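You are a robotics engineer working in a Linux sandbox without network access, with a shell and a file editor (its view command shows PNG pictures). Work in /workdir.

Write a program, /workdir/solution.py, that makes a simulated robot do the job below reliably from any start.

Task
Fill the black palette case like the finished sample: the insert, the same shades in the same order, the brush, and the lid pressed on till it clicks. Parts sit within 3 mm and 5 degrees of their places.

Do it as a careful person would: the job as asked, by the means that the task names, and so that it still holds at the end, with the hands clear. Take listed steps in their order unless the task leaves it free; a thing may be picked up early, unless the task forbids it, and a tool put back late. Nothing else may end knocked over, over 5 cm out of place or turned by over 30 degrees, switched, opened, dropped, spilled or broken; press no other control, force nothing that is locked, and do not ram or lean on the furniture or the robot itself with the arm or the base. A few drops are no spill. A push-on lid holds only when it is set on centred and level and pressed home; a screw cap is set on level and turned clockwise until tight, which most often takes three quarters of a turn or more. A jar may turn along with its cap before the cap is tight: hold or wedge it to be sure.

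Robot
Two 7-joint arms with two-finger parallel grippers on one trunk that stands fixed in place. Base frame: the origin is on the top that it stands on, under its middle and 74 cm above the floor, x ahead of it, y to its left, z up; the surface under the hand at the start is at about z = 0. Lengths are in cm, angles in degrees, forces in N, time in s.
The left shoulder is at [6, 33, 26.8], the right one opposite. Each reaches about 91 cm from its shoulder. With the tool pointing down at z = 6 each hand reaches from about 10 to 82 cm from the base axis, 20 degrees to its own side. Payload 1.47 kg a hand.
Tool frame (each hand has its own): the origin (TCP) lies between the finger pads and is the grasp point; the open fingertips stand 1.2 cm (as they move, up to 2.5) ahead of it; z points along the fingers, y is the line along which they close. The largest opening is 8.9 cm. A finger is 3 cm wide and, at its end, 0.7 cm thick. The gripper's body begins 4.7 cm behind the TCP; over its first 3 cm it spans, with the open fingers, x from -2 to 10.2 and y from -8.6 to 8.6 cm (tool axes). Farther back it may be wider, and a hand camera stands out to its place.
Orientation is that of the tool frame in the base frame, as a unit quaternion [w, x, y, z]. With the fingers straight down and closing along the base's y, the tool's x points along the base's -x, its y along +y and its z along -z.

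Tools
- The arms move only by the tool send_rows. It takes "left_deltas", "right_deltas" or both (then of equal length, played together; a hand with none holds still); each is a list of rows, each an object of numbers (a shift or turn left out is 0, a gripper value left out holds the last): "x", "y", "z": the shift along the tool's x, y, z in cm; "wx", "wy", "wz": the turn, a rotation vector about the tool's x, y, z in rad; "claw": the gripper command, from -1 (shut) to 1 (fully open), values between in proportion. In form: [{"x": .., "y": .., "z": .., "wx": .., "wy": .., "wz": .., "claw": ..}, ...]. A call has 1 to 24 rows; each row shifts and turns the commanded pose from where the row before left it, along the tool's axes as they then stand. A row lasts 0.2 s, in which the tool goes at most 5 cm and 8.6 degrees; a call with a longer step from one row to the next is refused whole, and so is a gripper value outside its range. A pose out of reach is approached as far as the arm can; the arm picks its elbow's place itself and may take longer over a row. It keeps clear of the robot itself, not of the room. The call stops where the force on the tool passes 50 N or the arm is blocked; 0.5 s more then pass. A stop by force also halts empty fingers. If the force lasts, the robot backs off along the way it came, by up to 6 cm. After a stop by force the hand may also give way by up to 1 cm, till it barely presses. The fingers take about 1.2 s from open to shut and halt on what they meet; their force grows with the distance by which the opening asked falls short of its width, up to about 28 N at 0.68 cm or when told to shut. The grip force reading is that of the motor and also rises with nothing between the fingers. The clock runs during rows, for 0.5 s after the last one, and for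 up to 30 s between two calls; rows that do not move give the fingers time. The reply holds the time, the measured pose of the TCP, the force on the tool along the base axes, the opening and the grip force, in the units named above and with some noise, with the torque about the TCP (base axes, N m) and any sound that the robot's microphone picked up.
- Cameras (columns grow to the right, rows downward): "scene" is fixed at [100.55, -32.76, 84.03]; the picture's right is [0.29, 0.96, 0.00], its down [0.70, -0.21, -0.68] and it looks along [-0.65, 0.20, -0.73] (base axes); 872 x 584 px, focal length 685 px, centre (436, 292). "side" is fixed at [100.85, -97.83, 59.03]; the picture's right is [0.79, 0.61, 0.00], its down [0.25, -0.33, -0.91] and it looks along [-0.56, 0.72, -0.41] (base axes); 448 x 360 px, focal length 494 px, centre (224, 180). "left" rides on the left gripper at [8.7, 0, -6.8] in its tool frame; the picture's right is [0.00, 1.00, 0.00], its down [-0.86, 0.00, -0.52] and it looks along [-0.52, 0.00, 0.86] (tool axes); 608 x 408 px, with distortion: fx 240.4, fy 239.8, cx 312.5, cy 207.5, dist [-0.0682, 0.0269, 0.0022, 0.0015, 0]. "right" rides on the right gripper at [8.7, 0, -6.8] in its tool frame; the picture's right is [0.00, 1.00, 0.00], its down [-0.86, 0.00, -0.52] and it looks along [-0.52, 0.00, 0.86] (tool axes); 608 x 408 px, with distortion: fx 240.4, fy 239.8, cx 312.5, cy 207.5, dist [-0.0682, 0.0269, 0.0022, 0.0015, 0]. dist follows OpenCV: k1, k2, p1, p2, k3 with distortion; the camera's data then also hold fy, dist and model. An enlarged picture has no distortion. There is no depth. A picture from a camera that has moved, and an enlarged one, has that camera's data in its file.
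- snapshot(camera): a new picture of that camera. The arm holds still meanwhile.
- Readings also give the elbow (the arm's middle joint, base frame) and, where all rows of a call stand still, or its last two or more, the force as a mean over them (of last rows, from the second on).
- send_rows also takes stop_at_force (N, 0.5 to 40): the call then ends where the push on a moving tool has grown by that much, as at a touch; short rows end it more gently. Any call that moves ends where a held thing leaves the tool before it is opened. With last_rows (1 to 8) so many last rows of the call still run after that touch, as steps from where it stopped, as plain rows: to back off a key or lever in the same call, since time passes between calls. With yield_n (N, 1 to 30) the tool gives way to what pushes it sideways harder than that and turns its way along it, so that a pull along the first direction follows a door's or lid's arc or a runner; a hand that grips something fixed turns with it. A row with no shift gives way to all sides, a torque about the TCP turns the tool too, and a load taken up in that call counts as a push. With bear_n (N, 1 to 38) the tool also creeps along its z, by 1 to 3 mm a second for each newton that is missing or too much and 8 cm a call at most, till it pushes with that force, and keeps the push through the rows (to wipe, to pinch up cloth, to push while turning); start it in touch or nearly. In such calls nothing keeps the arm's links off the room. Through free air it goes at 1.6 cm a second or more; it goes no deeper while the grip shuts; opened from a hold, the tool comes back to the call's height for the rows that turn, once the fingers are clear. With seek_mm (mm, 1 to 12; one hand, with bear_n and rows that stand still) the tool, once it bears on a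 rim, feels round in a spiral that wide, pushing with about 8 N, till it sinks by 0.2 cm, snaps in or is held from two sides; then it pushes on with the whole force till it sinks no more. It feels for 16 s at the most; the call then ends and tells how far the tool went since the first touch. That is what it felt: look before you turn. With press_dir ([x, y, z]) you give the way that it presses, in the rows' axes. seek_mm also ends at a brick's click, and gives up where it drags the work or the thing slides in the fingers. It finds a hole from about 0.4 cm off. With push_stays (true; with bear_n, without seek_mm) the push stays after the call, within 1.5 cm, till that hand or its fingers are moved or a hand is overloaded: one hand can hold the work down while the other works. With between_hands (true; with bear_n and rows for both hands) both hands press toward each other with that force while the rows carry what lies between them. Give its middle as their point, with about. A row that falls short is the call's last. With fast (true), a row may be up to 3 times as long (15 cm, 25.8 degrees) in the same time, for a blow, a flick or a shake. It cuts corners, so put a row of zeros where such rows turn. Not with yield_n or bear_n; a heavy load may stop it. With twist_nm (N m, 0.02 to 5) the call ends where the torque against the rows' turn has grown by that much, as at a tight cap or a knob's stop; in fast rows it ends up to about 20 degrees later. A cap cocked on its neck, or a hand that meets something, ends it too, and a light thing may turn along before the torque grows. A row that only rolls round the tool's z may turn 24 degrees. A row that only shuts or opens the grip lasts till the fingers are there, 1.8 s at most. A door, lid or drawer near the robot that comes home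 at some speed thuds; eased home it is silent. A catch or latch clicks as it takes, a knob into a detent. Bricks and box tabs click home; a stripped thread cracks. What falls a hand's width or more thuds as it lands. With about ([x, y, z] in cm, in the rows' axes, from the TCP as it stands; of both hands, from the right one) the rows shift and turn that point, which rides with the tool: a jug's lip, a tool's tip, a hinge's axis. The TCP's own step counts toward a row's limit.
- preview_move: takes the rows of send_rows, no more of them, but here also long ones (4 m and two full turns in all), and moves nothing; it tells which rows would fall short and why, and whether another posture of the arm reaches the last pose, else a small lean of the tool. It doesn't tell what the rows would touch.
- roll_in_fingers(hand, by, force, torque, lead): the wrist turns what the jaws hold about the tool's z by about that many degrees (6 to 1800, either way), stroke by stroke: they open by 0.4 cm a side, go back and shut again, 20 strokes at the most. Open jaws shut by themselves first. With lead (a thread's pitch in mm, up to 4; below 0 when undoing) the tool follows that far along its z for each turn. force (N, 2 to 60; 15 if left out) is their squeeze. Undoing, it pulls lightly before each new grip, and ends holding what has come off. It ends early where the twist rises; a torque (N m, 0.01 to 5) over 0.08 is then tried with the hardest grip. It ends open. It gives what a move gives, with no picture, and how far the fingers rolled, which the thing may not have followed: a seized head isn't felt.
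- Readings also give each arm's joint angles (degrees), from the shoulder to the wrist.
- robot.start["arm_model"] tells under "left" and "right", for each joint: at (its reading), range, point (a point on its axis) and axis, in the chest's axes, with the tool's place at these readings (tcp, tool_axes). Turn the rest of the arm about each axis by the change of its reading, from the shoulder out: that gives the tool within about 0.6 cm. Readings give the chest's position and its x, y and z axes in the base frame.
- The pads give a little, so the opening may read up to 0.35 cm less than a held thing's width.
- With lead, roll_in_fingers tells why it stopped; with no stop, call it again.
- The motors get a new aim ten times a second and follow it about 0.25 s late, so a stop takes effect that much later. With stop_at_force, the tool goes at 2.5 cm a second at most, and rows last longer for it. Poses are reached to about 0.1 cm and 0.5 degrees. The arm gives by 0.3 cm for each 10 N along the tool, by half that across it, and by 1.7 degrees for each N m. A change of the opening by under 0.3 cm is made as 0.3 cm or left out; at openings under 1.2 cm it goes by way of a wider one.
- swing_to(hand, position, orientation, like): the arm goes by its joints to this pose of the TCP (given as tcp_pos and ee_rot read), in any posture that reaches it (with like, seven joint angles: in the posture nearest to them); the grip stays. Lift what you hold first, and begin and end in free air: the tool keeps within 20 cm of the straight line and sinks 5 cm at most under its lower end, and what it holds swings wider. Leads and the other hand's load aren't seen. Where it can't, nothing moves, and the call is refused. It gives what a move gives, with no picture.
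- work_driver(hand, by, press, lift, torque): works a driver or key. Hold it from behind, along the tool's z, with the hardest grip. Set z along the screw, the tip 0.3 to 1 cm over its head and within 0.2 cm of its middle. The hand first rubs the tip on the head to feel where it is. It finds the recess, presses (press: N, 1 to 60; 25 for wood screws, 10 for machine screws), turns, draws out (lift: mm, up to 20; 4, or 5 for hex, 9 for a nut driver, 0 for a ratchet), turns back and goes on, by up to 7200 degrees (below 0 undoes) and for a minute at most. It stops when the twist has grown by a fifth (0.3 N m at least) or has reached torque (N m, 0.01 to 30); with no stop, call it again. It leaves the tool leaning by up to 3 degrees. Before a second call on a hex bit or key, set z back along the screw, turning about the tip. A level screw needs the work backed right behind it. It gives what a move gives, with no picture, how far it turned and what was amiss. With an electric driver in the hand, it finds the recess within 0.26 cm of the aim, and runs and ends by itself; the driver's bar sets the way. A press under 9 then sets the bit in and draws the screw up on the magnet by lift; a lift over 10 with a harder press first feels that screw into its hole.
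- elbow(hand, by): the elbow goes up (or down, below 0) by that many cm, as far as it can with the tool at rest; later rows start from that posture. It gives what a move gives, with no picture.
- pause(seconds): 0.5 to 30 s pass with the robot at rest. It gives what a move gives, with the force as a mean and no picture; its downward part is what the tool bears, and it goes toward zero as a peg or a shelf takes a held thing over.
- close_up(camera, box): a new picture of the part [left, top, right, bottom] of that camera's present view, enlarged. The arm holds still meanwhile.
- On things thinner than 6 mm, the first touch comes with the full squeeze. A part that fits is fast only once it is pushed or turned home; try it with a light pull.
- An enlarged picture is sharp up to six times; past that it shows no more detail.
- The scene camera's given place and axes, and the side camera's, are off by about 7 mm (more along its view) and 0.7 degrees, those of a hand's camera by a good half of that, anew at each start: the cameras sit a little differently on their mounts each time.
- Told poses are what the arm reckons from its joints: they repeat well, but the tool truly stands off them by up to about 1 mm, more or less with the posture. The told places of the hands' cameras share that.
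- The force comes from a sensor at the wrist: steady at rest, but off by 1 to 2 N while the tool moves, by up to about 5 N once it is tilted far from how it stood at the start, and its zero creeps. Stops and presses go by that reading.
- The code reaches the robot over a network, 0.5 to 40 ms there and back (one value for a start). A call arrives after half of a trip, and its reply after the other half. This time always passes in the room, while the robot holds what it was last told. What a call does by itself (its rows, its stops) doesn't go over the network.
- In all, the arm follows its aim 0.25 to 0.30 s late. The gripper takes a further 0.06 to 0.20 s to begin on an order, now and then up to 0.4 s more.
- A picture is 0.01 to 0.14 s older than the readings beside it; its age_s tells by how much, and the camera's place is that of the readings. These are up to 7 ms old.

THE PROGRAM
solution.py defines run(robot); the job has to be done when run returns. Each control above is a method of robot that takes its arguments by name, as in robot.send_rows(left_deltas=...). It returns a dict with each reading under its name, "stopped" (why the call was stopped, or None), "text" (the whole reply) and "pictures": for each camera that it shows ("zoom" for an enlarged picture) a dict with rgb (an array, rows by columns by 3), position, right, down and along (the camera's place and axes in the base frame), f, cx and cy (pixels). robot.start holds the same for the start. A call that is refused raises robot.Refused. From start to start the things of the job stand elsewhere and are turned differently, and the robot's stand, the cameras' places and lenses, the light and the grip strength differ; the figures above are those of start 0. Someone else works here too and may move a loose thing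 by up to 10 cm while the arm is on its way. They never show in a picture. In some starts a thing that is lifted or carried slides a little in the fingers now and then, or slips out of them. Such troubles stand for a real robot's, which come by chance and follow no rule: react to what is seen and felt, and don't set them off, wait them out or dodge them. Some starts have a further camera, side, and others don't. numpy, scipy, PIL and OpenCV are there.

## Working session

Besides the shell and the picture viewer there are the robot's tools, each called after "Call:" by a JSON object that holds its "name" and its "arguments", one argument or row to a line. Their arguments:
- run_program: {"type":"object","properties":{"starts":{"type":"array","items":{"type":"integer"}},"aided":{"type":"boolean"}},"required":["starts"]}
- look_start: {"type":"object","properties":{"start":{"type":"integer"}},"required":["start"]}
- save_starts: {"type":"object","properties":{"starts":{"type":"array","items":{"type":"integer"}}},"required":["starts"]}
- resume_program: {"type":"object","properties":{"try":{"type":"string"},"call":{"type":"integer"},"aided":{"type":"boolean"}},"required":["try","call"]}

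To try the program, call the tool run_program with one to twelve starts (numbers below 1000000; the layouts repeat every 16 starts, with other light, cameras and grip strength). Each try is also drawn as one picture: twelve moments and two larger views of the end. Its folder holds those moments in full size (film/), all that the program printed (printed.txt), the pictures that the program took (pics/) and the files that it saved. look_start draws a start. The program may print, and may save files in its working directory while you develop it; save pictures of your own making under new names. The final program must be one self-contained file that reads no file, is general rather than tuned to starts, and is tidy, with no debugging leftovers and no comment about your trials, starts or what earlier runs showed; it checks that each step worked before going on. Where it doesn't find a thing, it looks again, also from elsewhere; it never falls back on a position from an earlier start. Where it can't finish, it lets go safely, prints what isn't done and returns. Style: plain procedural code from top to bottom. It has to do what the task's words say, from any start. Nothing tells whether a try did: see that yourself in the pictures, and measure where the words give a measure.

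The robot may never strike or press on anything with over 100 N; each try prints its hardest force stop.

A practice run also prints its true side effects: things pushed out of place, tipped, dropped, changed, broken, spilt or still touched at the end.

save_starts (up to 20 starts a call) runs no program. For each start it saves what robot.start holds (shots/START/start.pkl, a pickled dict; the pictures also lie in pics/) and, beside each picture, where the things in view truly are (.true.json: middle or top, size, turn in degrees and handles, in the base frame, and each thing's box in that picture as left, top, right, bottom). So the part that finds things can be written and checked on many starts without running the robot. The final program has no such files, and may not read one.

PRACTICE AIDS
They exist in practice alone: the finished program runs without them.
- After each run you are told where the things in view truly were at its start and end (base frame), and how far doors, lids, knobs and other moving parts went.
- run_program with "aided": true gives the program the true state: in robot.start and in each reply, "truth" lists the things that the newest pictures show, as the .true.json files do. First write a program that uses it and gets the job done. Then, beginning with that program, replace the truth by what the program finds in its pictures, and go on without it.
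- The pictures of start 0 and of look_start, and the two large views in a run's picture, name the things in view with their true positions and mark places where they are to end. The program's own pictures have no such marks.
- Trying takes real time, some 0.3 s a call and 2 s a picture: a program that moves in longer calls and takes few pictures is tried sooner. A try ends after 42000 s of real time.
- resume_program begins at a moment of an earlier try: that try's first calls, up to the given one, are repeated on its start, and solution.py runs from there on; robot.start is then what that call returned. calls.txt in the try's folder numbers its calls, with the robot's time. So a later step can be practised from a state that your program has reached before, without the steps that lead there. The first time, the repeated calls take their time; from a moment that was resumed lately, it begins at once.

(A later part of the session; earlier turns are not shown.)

```bash
cd /workdir; ls -la dev; cat dev/p1_head.py dev/p2_move.py
```

```text
total 76
drwxr-xr-x 2 agent agent  4096 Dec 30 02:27 .
drwxr-xr-x 8 agent agent  4096 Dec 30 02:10 ..
-rw-r--r-- 1 agent agent  2159 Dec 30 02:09 base.py
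-rw-r--r-- 1 agent agent  1326 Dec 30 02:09 ex1.py
-rw-r--r-- 1 agent agent  2788 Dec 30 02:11 ex2.py
-rw-r--r-- 1 agent agent  4384 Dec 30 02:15 ex3.py
-rw-r--r-- 1 agent agent  2258 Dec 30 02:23 ex4.py
-rw-r--r-- 1 agent agent  5415 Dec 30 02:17 meas.py
-rw-r--r-- 1 agent agent  3159 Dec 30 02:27 off1.py
-rw-r--r-- 1 agent agent  2744 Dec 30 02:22 p1_head.py
-rw-r--r-- 1 agent agent  4934 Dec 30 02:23 p2_move.py
-rw-r--r-- 1 agent agent 10128 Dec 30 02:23 p3_see.py
-rw-r--r-- 1 agent agent  6748 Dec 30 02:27 p4_find.py
"""Fill the palette case like the sample: insert, five shades, brush, then the lid.

The right hand does the work, guided by its own camera. Poses are 4x4 matrices in the
base frame and lengths are in cm. A part's frame has x along its length and z up.
"""
from itertools import permutations
from types import SimpleNamespace

import cv2
import numpy as np
from numpy.linalg import inv, norm
from scipy.ndimage import gaussian_filter1d
from scipy.optimize import least_squares
from scipy.spatial.transform import Rotation

# Each part's length and width, and how far it reaches above and below its frame's origin.
# The origin is on the case's rim, the insert's and a pan's top, the brush's axis and the
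# upper edge of the lid's gold band.
SIZE = {
    "case": (16.56, 5.78, 0.0, 1.08),
    "insert": (15.83, 5.06, 0.0, 1.1),
    "pan": (2.6, 2.6, 0.0, 0.4),
    "brush": (11.8, 0.65, 0.325, 0.325),
    "lid": (16.56, 5.79, 0.68, 0.35),
}
WELLS = [(3.08 * i, 0.8) for i in range(-2, 3)]
SLOT_Y = -1.58
POWDER_RADIUS = 1.246
FERRULE = (2.42, 4.65)
SAMPLE_TILT = 30.0

SHOULDER = np.array([6.0, -33.0])
WORK_AREA = np.array([42.0, -18.0, 1.0])
FULL_OPENING = 8.88
DOWN = np.diag([1.0, -1.0, -1.0, 1.0])
ROW_KEYS = ("x", "y", "z", "wx", "wy", "wz")


class GiveUp(Exception):
    """The job cannot go on."""


# ---------------------------------------------------------------- geometry

def frame(x=0.0, y=0.0, z=0.0, yaw=0.0, pitch=0.0, roll=0.0):
    pose = np.eye(4)
    pose[:3, :3] = Rotation.from_euler("ZYX", [yaw, pitch, roll], degrees=True).as_matrix()
    pose[:3, 3] = x, y, z
    return pose


def from_vector(vector):
    pose = np.eye(4)
    pose[:3, :3] = Rotation.from_rotvec(vector[3:]).as_matrix()
    pose[:3, 3] = vector[:3]
    return pose


def to_vector(pose):
    return np.r_[pose[:3, 3], Rotation.from_matrix(pose[:3, :3]).as_rotvec()]


def transform(pose, points):
    return np.asarray(points, float) @ pose[:3, :3].T + pose[:3, 3]


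def heading(pose):
    return np.degrees(np.arctan2(pose[1, 0], pose[0, 0]))


def lean(pose):
    return np.degrees(np.arccos(min(1.0, abs(pose[2, 2]))))


def wrap(angle):
    return (angle + 180.0) % 360.0 - 180.0


def levelled(pose):
    return frame(*pose[:3, 3], heading(pose))


def at_height(pose, z):
    return frame(z=z - pose[2, 3]) @ pose


def gap(a, b):
    """Distance in cm and angle in degrees between two poses."""
    step = to_vector(inv(a) @ b)
    return norm(step[:3]), np.degrees(norm(step[3:]))


def corners(kind, pose, margin=0.0):
    length, width, above, below = SIZE[kind]
    return transform(pose, [(x * (length / 2 + margin), y * (width / 2 + margin), z)
                            for x in (-1, 1) for y in (-1, 1) for z in (above, -below)])


# ---------------------------------------------------------------- moving

def tool_pose(reply, hand="right"):
    w, x, y, z = reply[hand + "_ee_rot"]
    return from_vector(np.r_[reply[hand + "_tcp_pos"], Rotation.from_quat([x, y, z, w]).as_rotvec()])


def opening(job):
    return job.reply["right_gripper_width"]


def tip_reach(width):
    """How far the fingertips stand ahead of the TCP: the fingers swing on 5.5 cm links."""
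    return np.sqrt(5.5 ** 2 - (width / 2 - 0.89) ** 2) - 3.0


def wrist_turn(pose):
    """How far the wrist is turned from the middle of its range, and the heading of that middle."""
    x, y = pose[:2, 3] - SHOULDER
    middle = np.degrees(np.arctan2(y, x)) + 10.0
    return wrap(heading(pose) - middle), middle


def rows_between(start, goal, step=4.0, turn=8.0):
    """Rows for a straight move that turns the way round which the wrist's range allows."""
    spin = sum(wrist_turn(goal)) - sum(wrist_turn(start))
    if gap(start, goal)[1] < 10:
        spin = 0.0
    tilt = to_vector(frame(yaw=-spin) @ goal @ inv(start))[3:]
    travel = goal[:3, 3] - start[:3, 3]
    count = int(max(norm(travel) / step, (abs(spin) + np.degrees(norm(tilt))) / turn)) + 1
    rows, last = [], start
    for t in np.arange(1, count + 1) / count:
        pose = frame(yaw=spin * t) @ from_vector(np.r_[0, 0, 0, tilt * t]) @ start
        pose[:3, 3] = start[:3, 3] + travel * t
        rows.append(dict(zip(ROW_KEYS, to_vector(inv(last) @ pose).tolist())))
        last = pose
    return rows


def reachable(job, *poses):
    rows = []
    for start, goal in zip((job.aim,) + poses, poses):
        rows += rows_between(start, goal, step=30.0, turn=60.0)
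    try:
        return "fall short" not in job.robot.preview_move(right_deltas=rows)["text"]
    except job.robot.Refused:
        return False


def send(job, goal, step=4.0, **options):
    """One straight move of the commanded pose. False if it was stopped on the way."""
    rows = rows_between(job.aim, goal, step)
    for first in range(0, len(rows), 24):
        job.reply = job.robot.send_rows(right_deltas=rows[first:first + 24], **options)
        if job.reply["stopped"]:
            job.aim = tool_pose(job.reply)
            return False
    job.aim = goal
    return True


def move(job, goal, step=4.0):
    """Move in a straight line and check that the tool got there."""
    for _ in range(2):
        if not send(job, goal, step):
            return False
        distance, angle = gap(tool_pose(job.reply), goal)
        if distance < 0.35 and angle < 1.5:
            return True
        job.aim = tool_pose(job.reply)
    return False


def travel(job, goal, height):
    """Go up to at least this height of the TCP, across, and down to the goal."""
    if norm(goal[:2, 3] - job.aim[:2, 3]) > 1.5 or gap(job.aim, goal)[1] > 10:
        if job.aim[2, 3] < height - 0.3 and not move(job, at_height(job.aim, height)):
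            return False
        if goal[2, 3] < height - 0.3 and not move(job, at_height(goal, height)):
            return False
    return move(job, goal)


def trim(job, goal, tolerance=0.03):
    """Correct the small errors with which the joints come to rest."""
    for _ in range(6):
        error = to_vector(inv(tool_pose(job.reply)) @ goal)
        if norm(error[:2]) < tolerance and abs(error[2]) < 1.5 * tolerance and norm(error[3:]) < tolerance / 6:
            return
        if not send(job, job.aim @ from_vector(0.7 * error)):
            return


def swing(job, goal):
    """Go by the joints to the goal, in the posture that leaves the wrist room both ways."""
    turn, middle = wrist_turn(goal)
    x, y, z, w = Rotation.from_matrix(goal[:3, :3]).as_quat().tolist()
    try:
        job.reply = job.robot.swing_to(hand="right", position=goal[:3, 3].tolist(), orientation=[w, x, y, z],
                                       like=[float(middle), -15.0, -10.0, 115.0, 0.0, 75.0, float(-turn)])
    except job.robot.Refused:
        return False
    job.aim = tool_pose(job.reply)
    return gap(job.aim, goal)[0] < 2


def set_opening(job, width):
    claw = float(np.clip(2 * width / FULL_OPENING - 1, -1, 1))
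    job.reply = job.robot.send_rows(right_deltas=[{"claw": claw}])
    job.reply = job.robot.pause(seconds=0.5)


def park_left_arm(job):
    start = tool_pose(job.reply, "left")
    goal = frame(35, 33, max(start[2, 3], 30), 150) @ DOWN
    step = to_vector(inv(start) @ goal)
    count = int(max(norm(step[:3]) / 4, norm(step[3:]) / 0.14)) + 1
    turn = Rotation.from_rotvec(step[3:] / count)
    rows = [dict(zip(ROW_KEYS, np.r_[(turn ** -i).apply(step[:3] / count), turn.as_rotvec()].tolist()))
            for i in range(count)]
    for first in range(0, count, 24):
        job.reply = job.robot.send_rows(left_deltas=rows[first:first + 24])
    if norm(tool_pose(job.reply, "left")[:2, 3] - goal[:2, 3]) > 15:
        raise GiveUp("the left arm does not get out of the way")
```

```bash
cd /workdir; cat dev/p3_see.py dev/p4_find.py
```

```text
# ---------------------------------------------------------------- pictures

def camera_pose(picture):
    axes = np.column_stack([picture["right"], picture["down"], picture["along"]])
    return from_vector(np.r_[picture["position"], Rotation.from_matrix(axes).as_rotvec()])


def viewpoint(job, target, yaw, tilt, distance):
    """Tool pose that puts the target in the middle of the picture. Tilt turns the view downward."""
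    pose = frame(yaw=yaw) @ DOWN @ frame(pitch=tilt)
    return frame(*(target - transform(pose @ job.mount, (0, 0, distance)))) @ pose


def take_picture(job, box):
    job.reply = job.robot.pause(seconds=0.5)
    picture = job.robot.close_up(camera="right", box=[int(edge) for edge in box])["pictures"]["zoom"]
    return SimpleNamespace(rgb=picture["rgb"].astype(np.float32), told=camera_pose(picture), f=picture["f"],
                           centre=np.array([picture["cx"], picture["cy"]]), tool=tool_pose(job.reply),
                           opening=opening(job), load=job.load)


def look_at(job, points):
    """An enlarged picture that takes in these points."""
    lens = job.lens
    local = transform(inv(tool_pose(job.reply) @ job.mount @ job.correction), points)
    rays = np.clip(local[:, :2] / np.maximum(local[:, 2:], 1.0), -1.5, 1.5)
    pixels = rays * lens["f"] + (lens["cx"], lens["cy"])
    limit = np.array(lens["rgb"].shape[1::-1])
    half = limit * np.clip(np.max(np.ptp(pixels, axis=0) / limit), 1 / 6, 1) / 2
    middle = np.clip((pixels.min(0) + pixels.max(0)) / 2, half, limit - half)
    return take_picture(job, np.r_[middle - half, middle + half])


def project(view, points, correction):
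    local = transform(inv(view.told @ correction), points)
    return view.centre + view.f * local[..., :2] / np.maximum(local[..., 2:], 1e-3)


def hidden(view, points, correction):
    """Which points lie behind the fingers or behind what they carry."""
    eye = (inv(view.tool) @ view.told @ correction)[:3, 3]
    rays = transform(inv(view.tool), points) - eye
    half, tip = view.opening / 2, tip_reach(view.opening)
    covered = np.zeros(rays.shape[:-1], bool)
    for x in (1.6, 0.0, -1.6):
        share = (x - eye[0]) / np.minimum(rays[..., 0], -1e-6)
        y, z = np.abs(eye[1] + share * rays[..., 1]), eye[2] + share * rays[..., 2]
        finger = (y > half - 0.05) & (y < half + 1.6) & (z < tip + 0.15)
        linkage = (y > half - 0.4) & (z < tip - 3.4)
        covered |= (share < 1) & (finger | linkage)
    if view.load is not None:
        low, high = view.load
        for z in (low[2], high[2]):
            share = (z - eye[2]) / np.maximum(rays[..., 2:], 1e-6)
            spot = eye[:2] + share * rays[..., :2]
            covered |= (rays[..., 2] > high[2] - eye[2]) & np.all((spot > low[:2]) & (spot < high[:2]), axis=-1)
    return covered


def colours_at(view, points, correction):
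    """The colours seen at an array of points; NaN where the picture does not show them."""
    pixels = (project(view, points, correction) - 0.5).astype(np.float32)
    colours = cv2.remap(view.rgb, pixels.reshape(len(points), -1, 2), None, cv2.INTER_LINEAR,
                        borderValue=(np.nan,) * 3).reshape(points.shape)
    colours[hidden(view, points, correction)] = np.nan
    return colours


def goldness(rgb):
    return np.log((rgb[..., 0] + 8) / (rgb[..., 2] + 8))


# ---------------------------------------------------------------- measuring a part by its edges

def rectangle_edges(kind, eye):
    """The four sides as seen from the eye; a dark or gold side that faces it ends at its foot."""
    length, width, _, below = SIZE[kind]
    signal = {"case": lambda rgb: rgb[..., 0] - 0.6 * rgb[..., 2],
              "insert": lambda rgb: -rgb[..., 2],
              "lid": lambda rgb: -100 * goldness(rgb)}[kind]
    edges = []
    for out, along, half, span in (((1, 0, 0), (0, 1, 0), length / 2, width / 2),
                                   ((0, 1, 0), (1, 0, 0), width / 2, length / 2)):
        for outward in (np.array(out), -np.array(out)):
            facing = kind != "insert" and eye @ outward > half
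            end = 0.75 * span - 0.4 if facing and kind == "case" else span - 0.4
            points = half * outward + np.outer(np.linspace(-end, end, 36 if span > 4 else 18), along)
            edges.append((points - (0, 0, below * facing), outward, along, signal))
    return edges


def pan_edges(colour):
    """Four quarters of the line between the powder and its bright rim."""
    towards_rim = (260 - colour) / norm(260 - colour)
    edges = []
    for angles in np.radians(np.arange(-42, 318, 6)).reshape(4, -1):
        outward = np.column_stack([np.cos(angles), np.sin(angles), 0 * angles])
        edges.append((POWDER_RADIUS * outward, outward, np.cross((0, 0, 1), outward), lambda rgb: rgb @ towards_rim))
    return edges


def brush_edges(eye):
    """Both flanks of the handle and the ferrule, the handle's end, and where the two meet."""
    radius, axis = SIZE["brush"][1] / 2, np.array([1.0, 0, 0])
    facing = eye * (0, 1, 1) / norm(eye[1:])
    side = np.cross(axis, facing)
    edges = []
    for outward in (side, -side):
        for span, count, signal in (((-4.8, FERRULE[0] - 0.4), 30, lambda rgb: rgb[..., 0]),
                                    ((FERRULE[0] + 0.4, FERRULE[1] - 0.3), 10, lambda rgb: -100 * goldness(rgb))):
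            edges.append((np.outer(np.linspace(*span, count), axis) + radius * outward, outward, axis, signal))
    angles = np.linspace(-0.8, 0.8, 9)
    arc = np.outer(np.cos(angles), facing) + np.outer(np.sin(angles), side)
    tangent = np.cross(axis, arc)
    end = -SIZE["brush"][0] / 2
    edges.append((FERRULE[0] * axis + radius * arc, axis, tangent, lambda rgb: rgb[..., 0] - rgb[..., 2]))
    edges.append((end * axis + 0.2 * arc * np.sign(eye[0] - end), -axis, tangent, lambda rgb: rgb[..., 0]))
    return edges


def find_edges(view, kind, pose, correction, reach):
    """Search across each edge of the part, out to reach, for where the picture shows it."""
    eye = (inv(pose) @ view.told @ correction)[:3, 3]
    if kind == "pan":
        edges = pan_edges(powder_colour(view, pose, correction))
    else:
        edges = brush_edges(eye) if kind == "brush" else rectangle_edges(kind, eye)
    across = np.linspace(-reach, reach, 41)
    pitch = across[1] - across[0]
    found = []
    for number, (points, outward, along, signal) in enumerate(edges):
        outward, along = np.broadcast_to(outward, points.shape), np.broadcast_to(along, points.shape)
        strips = (points[:, None, None] + across[:, None, None] * outward[:, None, None]
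                  + np.linspace(-0.08, 0.08, 5)[:, None] * along[:, None, None])
        profile = signal(colours_at(view, transform(pose, strips), correction).mean(axis=2))
        pixel = np.median(norm(points - eye, axis=1)) / view.f
        blur = max(0.7, 0.9 * pixel / pitch)
        slope = gaussian_filter1d(profile, blur, axis=1, order=1, mode="nearest") * blur * 2.5
        seen = np.isfinite(slope).all(axis=1)
        slope = np.nan_to_num(slope)
        peak = (slope * (1 - 0.4 * (across / reach) ** 2))[:, 1:-1].argmax(axis=1) + 1
        before, top, after = (slope[np.arange(len(points)), peak + k] for k in (-1, 0, 1))
        offset = across[peak] + pitch * np.clip(0.5 * (after - before) / np.maximum(2 * top - before - after, 1e-6), -1, 1)
        spot = project(view, transform(pose, points + offset[:, None] * outward), correction)
        tangent = project(view, transform(pose, points + offset[:, None] * outward + 0.01 * along), correction) - spot
        normal = tangent[:, ::-1] * (1, -1) / norm(tangent, axis=1, keepdims=True)
        found.append(np.column_stack([points, spot, normal * pixel, top > 7, 0 * top + number])[seen])
    return np.vstack(found)


def powder_colour(view, pose, correction):
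    """The colour in the middle of a pan, from its darker half so that glare does not count."""
    x, y = np.meshgrid(np.linspace(-0.65, 0.65, 12), np.linspace(-0.65, 0.65, 12))
    colours = colours_at(view, transform(pose, np.dstack([x, y, 0 * x])), correction).reshape(-1, 3)
    colours = colours[np.isfinite(colours).all(axis=1)]
    if len(colours) < 20:
        return np.full(3, 128.0)
    return np.median(colours[np.argsort(colours.sum(axis=1))[:len(colours) // 2]], axis=0)


def edge_errors(view, edges, pose, correction):
    return ((project(view, transform(pose, edges[:, :3]), correction) - edges[:, 3:5]) * edges[:, 5:7]).sum(axis=1)


def fit_part(job, views, kind, guess, reach=0.5, z_spread=1.0, tilt_spread=5.0, calibrate=False):
    """Fit the part's pose to its edges, and with calibrate also the camera's seat on the hand.

    Returns the pose and, from 0 to 1, how well the edges bear it out.
    """
    turn = np.radians([tilt_spread, tilt_spread, 20.0])
    spread = np.r_[3.0, 3.0, z_spread, turn, [0.6] * 3, [0.012] * 3][:12 if calibrate else 6]
    state = np.zeros(len(spread))

    def unpack(state):
        return guess @ from_vector(state[:6]), from_vector(state[6:]) if calibrate else job.correction

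    for width in (reach, 0.6 * reach, max(0.3 * reach, 0.12), 0.12):
        edges = [find_edges(view, kind, *unpack(state), width) for view in views]
        noise = max(width / 8, 0.015)

        def residuals(state):
            errors = np.concatenate([edge_errors(view, e, *unpack(state)) * e[:, 7] for view, e in zip(views, edges)])
            return np.r_[np.sign(errors) * np.sqrt(np.log1p((errors / noise) ** 2)) / 3, state / spread]

        state = least_squares(residuals, state, x_scale=spread, max_nfev=25).x
    pose, correction = unpack(state)
    if calibrate:
        job.correction = correction
    good = np.concatenate([(np.abs(edge_errors(view, e, pose, correction)) < 0.04) * e[:, 7]
                           for view, e in zip(views, edges)])
    sides = np.concatenate([e[:, 8] for e in edges])
    shares = sorted(good[sides == side].mean() for side in np.unique(sides) if np.sum(sides == side) >= 4)
    if len(shares) < 3:
        return pose, 0.0
    return pose, (np.mean(shares) + shares[1]) / 2


# ---------------------------------------------------------------- finding parts in a top view

CELL = 0.15


def top_view(job, views, centre, radius, z):
    """The pictures laid onto the level plane at height z, each spot from the camera most above it."""
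    steps = np.arange(-round(radius / CELL), round(radius / CELL) + 1) * CELL
    x, y = np.meshgrid(centre[0] + steps, centre[1] + steps)
    points = np.dstack([x, y, np.full_like(x, z)])
    rgb, nearest = np.zeros(points.shape, np.float32), np.full(x.shape, np.inf)
    for view in views:
        colours = colours_at(view, points, job.correction)
        distance = np.hypot(x - view.told[0, 3], y - view.told[1, 3])
        better = np.isfinite(colours[..., 0]) & (distance < nearest)
        rgb[better], nearest[better] = colours[better], distance[better]
    unseen = np.isinf(nearest)
    rgb[unseen] = np.median(rgb[~unseen], axis=0) if not unseen.all() else 128
    return rgb, points


def patch_reader(image):
    """A function giving, for every cell at once, the mean over a box at an offset from that cell."""
    blurred = {}

    def patch(x, y, length, width):
        size = tuple(2 * int(side / CELL / 2) + 1 for side in (length, width))
        if size not in blurred:
            blurred[size] = cv2.blur(image, size)
        return np.roll(blurred[size], (-round(y / CELL), -round(x / CELL)), axis=(0, 1))
    return patch


def round_the_sides(kind, contrast):
    """Score of a rectangle: the contrast of its sides, the weakest counting most."""
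    length, width = SIZE[kind][:2]

    def score(patch):
        sides = []
        for s in (-1, 1):
            sides.append(contrast(lambda out, thick: patch(s * (length / 2 + out), 0, thick, width - 1)))
            for x in (-length / 4, length / 4):
                sides.append(contrast(lambda out, thick: patch(x, s * (width / 2 + out), length / 2 - 1, thick)))
        return 0.7 * np.min(sides, axis=0) + 0.3 * np.mean(sides, axis=0)
    return score


def brush_score(patch):
    def stands_out(x, length):
        return patch(x, 0, length, 0.45) - np.maximum(patch(x, -0.7, length, 0.4), patch(x, 0.7, length, 0.4))
    handle = np.minimum(stands_out(-3.4, 3.5)[..., 0], stands_out(0.2, 3.5)[..., 0])
    return np.minimum(handle, 2 * stands_out(3.6, 1.8)[..., 1])


def disc_scores(rgb):
    """Near 1 where a disc of a pan's size has one colour and differs from all around it."""
    patch = patch_reader(rgb)
    middle = patch(0, 0, 1.0, 1.0)
    score = 0
    for angle in np.radians(np.arange(0, 360, 30)):
        inner, outer = (patch(r * np.cos(angle), r * np.sin(angle), 0.4, 0.4) for r in (0.85, 1.6))
        score += np.minimum(norm(outer - inner, axis=2), 45) - 0.7 * np.minimum(norm(inner - middle, axis=2), 80)
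    return score / (12 * 45)


def best_turn(image, score, angles):
    """For every cell, the best score over these headings, and that heading."""
    size = image.shape[1::-1]
    best, best_angle = np.full(image.shape[:2], -np.inf), np.zeros(image.shape[:2])
    for angle in angles:
        turn = cv2.getRotationMatrix2D(((size[0] - 1) / 2, (size[1] - 1) / 2), float(angle), 1.0)
        turned = cv2.warpAffine(image, turn, size, borderMode=cv2.BORDER_REPLICATE)
        scores = cv2.warpAffine(score(patch_reader(turned)), turn, size, flags=cv2.WARP_INVERSE_MAP | cv2.INTER_LINEAR)
        best_angle[scores > best] = angle
        best = np.maximum(best, scores)
    return best, best_angle


def candidates(job, views, kind, centre, radius, z):
    """Rough poses of things that look like this kind of part at height z, the likeliest first."""
    rgb, points = top_view(job, views, centre, radius, z)
    half_turn = range(0, 180, 2)
    if kind == "pan":
        scores, angles, floor = disc_scores(rgb), np.zeros(rgb.shape[:2]), 0.5
    elif kind == "sample":
        row = lambda patch: np.sort([patch(x, 0, 0.3, 0.3) for x, _ in WELLS], axis=0)[:4].mean(axis=0)
        (scores, angles), floor = best_turn(disc_scores(rgb), row, half_turn), 0.3
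    elif kind == "case":
        step = round_the_sides(kind, lambda strip: strip(0.6, 0.6) - strip(-0.9, 1.4))
        (scores, angles), floor = best_turn(np.log(np.maximum(rgb[..., 0] - 0.6 * rgb[..., 2], 10)), step, half_turn), 0.3
    elif kind == "insert":
        step = round_the_sides(kind, lambda strip: strip(-0.25, 0.3) - strip(0.35, 0.3))
        (scores, angles), floor = best_turn(np.log(rgb[..., 2] + 8), step, half_turn), 0.05
    elif kind == "lid":
        ridge = round_the_sides(kind, lambda strip: strip(0, 0.3) - (strip(-0.5, 0.3) + strip(0.45, 0.3)) / 2)
        (scores, angles), floor = best_turn(goldness(rgb), ridge, half_turn), 0.02
    else:
        dark_and_gold = np.dstack([-np.log(rgb[..., 0] + 8), goldness(rgb)])
        (scores, angles), floor = best_turn(dark_and_gold, brush_score, range(0, 360, 3)), 0.1
    scores[norm(points[..., :2] - centre[:2], axis=2) > radius - SIZE.get(kind, SIZE["case"])[0] / 2] = 0
    poses = []
    while scores.max() > floor and len(poses) < (24 if kind == "pan" else 4):
        cell = np.unravel_index(scores.argmax(), scores.shape)
        poses.append(frame(*points[cell], angles[cell]))
        scores[norm(points - points[cell], axis=2) < 2] = 0
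    return poses


def facing_its_wells(job, views, pose):
    """The insert's pose or its half turn, whichever has the wells' dark rims where they are seen."""
    angles = np.radians(np.arange(0, 360, 10))
    ring = np.column_stack([np.cos(angles), np.sin(angles), 0 * angles])
    rings = np.array([[(x, y, 0) + r * ring for x, y in WELLS] for r in (0.9, 1.2, 1.28, 1.36, 1.55)])

    def rim_contrast(option):
        light = np.stack([colours_at(view, transform(option, rings), job.correction).mean(axis=-1) for view in views], 1)
        return np.nansum(np.clip(np.minimum(light[0], light[4]) - light[1:4].min(axis=0), -15, 15))
    return max((pose, pose @ frame(yaw=180)), key=rim_contrast)


def shade_gap(a, b):
    """Difference of two colours, in which brightness counts for less than hue."""
    ratio = np.log((a + 8) / (b + 8))
    return np.hypot(norm(ratio - ratio.mean()), 0.6 * ratio.mean())


def match_shades(wanted, offered):
    """Which offered colour is each wanted one? The sample's lid dims them all alike and adds a haze."""
    orders = np.array(list(permutations(range(len(offered)), len(wanted))))
    x = np.array(offered)[orders].reshape(len(orders), -1)
    x -= x.mean(axis=1, keepdims=True)
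    y = np.ravel(wanted) - np.mean(wanted)
    gain = np.clip(x @ y / (x * x).sum(axis=1), 0.4, 1.3)
    misfit = norm((y - gain[:, None] * x).reshape(len(orders), -1, 3), axis=2)
    best = norm(misfit, axis=1).argmin()
    return orders[best], misfit[best].max()
```

```bash
cd /workdir; cat dev/ex4.py dev/off1.py; ls runs; ls shots
```

```text
import pickle
def run(robot):
    lens = robot.start["pictures"]["right"]
    job = SimpleNamespace(robot=robot, reply=robot.start, aim=tool_pose(robot.start), lens=lens, load=None,
                          mount=inv(tool_pose(robot.start)) @ camera_pose(lens), correction=np.eye(4))
    T = {t['name']: t for t in robot.start['truth']}
    D = dict(truth=T, mount=job.mount)
    def tp(n, z): return frame(T[n]['centre'][0], T[n]['centre'][1], z, T[n]['yaw'])
    def go(p):
        ok = travel(job, p, 12)
        if not ok: print('FAILED', np.round(to_vector(p), 1), job.reply['stopped'], gap(p, tool_pose(job.reply)), job.reply['right_joint angles'])
    park_left_arm(job)
    print('swing', swing(job, viewpoint(job, WORK_AREA, 45, 18, 44)), job.reply['right_joint angles'])
    D['over'] = [take_picture(job, (0, 0, 608, 408))]
    case = tp('palette case', 2.0)
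    D['survey'] = []
    for u in (-24, -5, 14, 31):
        go(viewpoint(job, transform(case, (u - 4, 0, -1)), 135, 20, 28))
        D['survey'].append(take_picture(job, (84, 0, 540, 306)))
    D['calib'] = []; D['sample'] = []
    for yaw, tilt, dist in ((135, 22, 24), (135, 0, 16), (45, 0, 20), (-45, 0, 16), (-45, 22, 24)):
        go(viewpoint(job, case[:3, 3], yaw, tilt, dist))
        D['calib'].append(look_at(job, corners('case', case, 1.5)))
        if dist > 16: D['sample'].append(look_at(job, corners('case', case @ frame(0, 9.05, 2.1, roll=30), 1.5)))
    for name, kind, z in (('palette insert', 'insert', 2.0), ('palette lid', 'lid', 1.27), ('eye brush', 'brush', 2.1), ('cream eyeshadow', 'pan', 2.5), ('brown eyeshadow', 'pan', 2.5)):
        if name not in T: continue
        p = tp(name, z)
        options = sorted((p @ frame(z=7, yaw=a) @ DOWN for a in (0, 180)), key=lambda g: abs(wrist_turn(g)[0]))
        ok = [reachable(job, at_height(g, 12), g) for g in options]
        print(name, ok, [round(wrist_turn(g)[0]) for g in options])
        go(options[0] if ok[0] else options[1])
        print('   ', job.reply['right_joint angles'], job.reply['right_elbow'])
        D[name] = [look_at(job, corners(kind, p, 1.2))]
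    for v in sum((x for x in D.values() if isinstance(x, list)), []): v.rgb = v.rgb.astype(np.uint8)
    pickle.dump(D, open('D.pkl', 'wb'))
import sys,pickle,glob,time
exec(''.join(open(f'dev/{n}.py').read() for n in ('p1_head','p2_move','p3_see','p4_find')))
np.set_printoptions(suppress=True,linewidth=200,precision=2)
def show(p): return '(%.2f %.2f %.2f y%.1f t%.1f)'%(*p[:3,3],heading(p),lean(p))
for f in sorted(glob.glob('runs/00[67]_*/D.pkl')):
    D=pickle.load(open(f,'rb')); T=D['truth']
    for v in sum((x for x in D.values() if isinstance(x, list)), []): v.rgb=v.rgb.astype(np.float32)
    job=SimpleNamespace(correction=np.eye(4))
    def tp(n,z): return frame(T[n]['centre'][0],T[n]['centre'][1],z,T[n]['yaw'])
    def err(p,n):
        d=p[:2,3]-T[n]['centre'][:2]; return '[%.2f %.2f z%.2f y%.1f t%.1f]'%(*d,p[2,3],(heading(p)-T[n]['yaw']+90)%180-90,lean(p))
    t=time.time()
    cs=candidates(job,D['over'],'case',WORK_AREA,45,2.0)
    case,q=fit_part(job,D['over'],'case',cs[0],0.8,0.5,1)
    print(f,len(cs),err(cs[0],'palette case'),err(case,'palette case'),round(q,2))
    case,q=fit_part(job,D['calib'],'case',levelled(case),1.2,2,0.3,calibrate=True)
    c=to_vector(job.correction); print('  calib',err(case,'palette case'),round(q,2),c[:3],np.degrees(c[3:]),'t%.1f'%(time.time()-t))
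    print('  single',[err(fit_part(job,[v],'case',case,0.3,1,1)[0],'palette case') for v in D['calib'][1::2]])
    for kind,n,z in (('insert','palette insert',2.0),('lid','palette lid',1.2),('brush','eye brush',2.1)):
        t=time.time(); cs=candidates(job,D['survey'],kind,case[:3,3],50,z)
        out=[]
        for cnd in cs:
            p,q=fit_part(job,D['survey'],kind,cnd,0.5,0.5,3); out.append(err(p,n)+'q%.2f'%q)
        p,q=fit_part(job,D[n],kind,cs[0] if kind!='brush' else min(cs,key=lambda p:norm(p[:2,3]-T[n]['centre'][:2])),0.6,1,5)
        if kind=='insert': print('  facing',wrap(heading(facing_its_wells(job,D[n],p))-T[n]['yaw']).round(),wrap(heading(facing_its_wells(job,D['survey'],p))-T[n]['yaw']).round(),end='')
        print('  ',kind,*out[:3],'close',err(p,n),'q%.2f'%q,'t%.1f'%(time.time()-t))
    cs=candidates(job,D['survey'],'sample',case[:3,3],50,4.5)
    fits=[fit_part(job,D['survey'],'insert',cs[0]@frame(yaw=a,roll=30)@frame(y=-.8),0.5,0.5,3) for a in (0,180)]
    sample=max(fits,key=lambda f:f[1])[0]
    print('   sample',len(cs),[round(f[1],2) for f in fits],show(inv(case)@sample))
    cs=candidates(job,D['survey'],'pan',case[:3,3],50,2.5)
    pans=[];qs=[]
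    for cnd in cs:
        if norm((inv(sample)@cnd)[:2,3]/(9,5))<1.2: continue
        v=min(D['survey'],key=lambda v:norm(v.told[:2,3]-cnd[:2,3]))
        p,q=fit_part(job,D['survey'],'pan',cnd,0.3,0.3,2); qs.append(round(float(q),2))
        if q>0.5: pans.append((p,powder_colour(v,p,job.correction)))
    wanted=[min((powder_colour(v,sample@frame(x,y),job.correction) for v in D['survey'][1:2]),key=np.sum) for x,y in WELLS]
    order,mis=match_shades(wanted,[c for _,c in pans])
    nm=lambda p:min((n for n in T if 'shadow' in n),key=lambda n:norm(p[:2,3]-T[n]['centre'][:2]))
    print('   pans',qs,[nm(pans[i][0]).split()[0] for i in order],round(float(mis),1), *[err(fit_part(job,D[n],'pan',tp(n,2.5)@frame(.2,-.2),0.5,1,3)[0],n) for n in ('cream eyeshadow','brown eyeshadow')])
002_start0
003_start0
004_start0
005_start1
005_start11
005_start4
005_start6
005_start8
005_start9
006_start6
007_start1
007_start11
007_start4
007_start8
007_start9
0
1
10
11
12
13
14
15
2
3
4
5
6
7
8
9
```

View /workdir/start0/pics/000_scene.png

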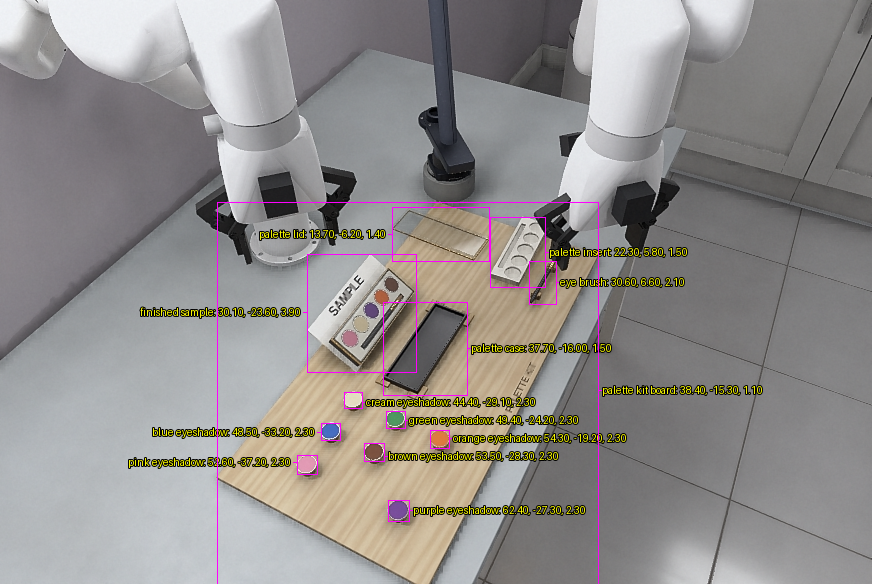

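```bash
cd /workdir; cat > /tmp/v1.py <<'E'
import sys,pickle,glob,time
exec(''.join(open(f'dev/{n}.py').read() for n in ('p1_head','p2_move','p3_see','p4_find')))
D=pickle.load(open('runs/007_start1/D.pkl','rb'))
ims=[v.rgb for v in D['over']+D['survey']+D['calib'][:1]]
im=np.vstack([np.hstack([cv2.resize(i,(608,408)) for i in ims[k:k+2]]) for k in (0,2,4)])
cv2.imwrite('/tmp/a.png',im[...,::-1])
for k,t in D['truth'].items(): print(k,t)
E
python3 /tmp/v1.py
```

```text
palette insert {'name': 'palette insert', 'centre': [28.5, -2.6, 1.5], 'size': [15.9, 5.1, 1.1], 'yaw': 135.0, 'tilt': 0, 'foot_top_z': [0.9, 2.0]}
pink eyeshadow {'name': 'pink eyeshadow', 'centre': [56.1, -40.8, 2.3], 'size': [2.6, 2.6, 0.4], 'yaw': 135.0, 'tilt': 0, 'foot_top_z': [2.1, 2.5]}
cream eyeshadow {'name': 'cream eyeshadow', 'centre': [48.0, -32.6, 2.3], 'size': [2.6, 2.6, 0.4], 'yaw': 135.0, 'tilt': 0, 'foot_top_z': [2.1, 2.5]}
purple eyeshadow {'name': 'purple eyeshadow', 'centre': [66.0, -30.9, 2.3], 'size': [2.6, 2.6, 0.4], 'yaw': 135.0, 'tilt': 0, 'foot_top_z': [2.1, 2.5]}
orange eyeshadow {'name': 'orange eyeshadow', 'centre': [57.9, -22.7, 2.3], 'size': [2.6, 2.6, 0.4], 'yaw': 135.0, 'tilt': 0, 'foot_top_z': [2.1, 2.5]}
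brown eyeshadow {'name': 'brown eyeshadow', 'centre': [57.0, -31.8, 2.3], 'size': [2.6, 2.6, 0.4], 'yaw': 135.0, 'tilt': 0, 'foot_top_z': [2.1, 2.5]}
eye brush {'name': 'eye brush', 'centre': [34.2, 3.1, 2.1], 'size': [11.8, 0.7, 0.6], 'yaw': 135.0, 'tilt': 0, 'foot_top_z': [1.8, 2.4]}
palette lid {'name': 'palette lid', 'centre': [23.8, -17.5, 1.4], 'size': [16.6, 5.8, 1.0], 'yaw': 46.0, 'tilt': 0, 'foot_top_z': [0.9, 2.0]}
finished sample {'name': 'finished sample', 'centre': [33.7, -27.1, 3.9], 'size': [18.0, 9.0, 5.9], 'yaw': 135.0, 'tilt': 0, 'foot_top_z': [0.9, 6.8]}
palette case {'name': 'palette case', 'centre': [41.2, -19.6, 1.5], 'size': [16.6, 5.8, 1.1], 'yaw': 135.0, 'tilt': 0, 'foot_top_z': [0.9, 2.0]}
palette kit board {'name': 'palette kit board', 'centre': [41.9, -18.9, 1.1], 'size': [64.0, 32.0, 2.1], 'yaw': 135.0, 'tilt': 0, 'foot_top_z': [0.0, 2.1]}
green eyeshadow {'name': 'green eyeshadow', 'centre': [52.9, -27.7, 2.3], 'size': [2.6, 2.6, 0.4], 'yaw': 135.0, 'tilt': 0, 'foot_top_z': [2.1, 2.5]}
blue eyeshadow {'name': 'blue eyeshadow', 'centre': [52.1, -36.7, 2.3], 'size': [2.6, 2.6, 0.4], 'yaw': 135.0, 'tilt': 0, 'foot_top_z': [2.1, 2.5]}
```

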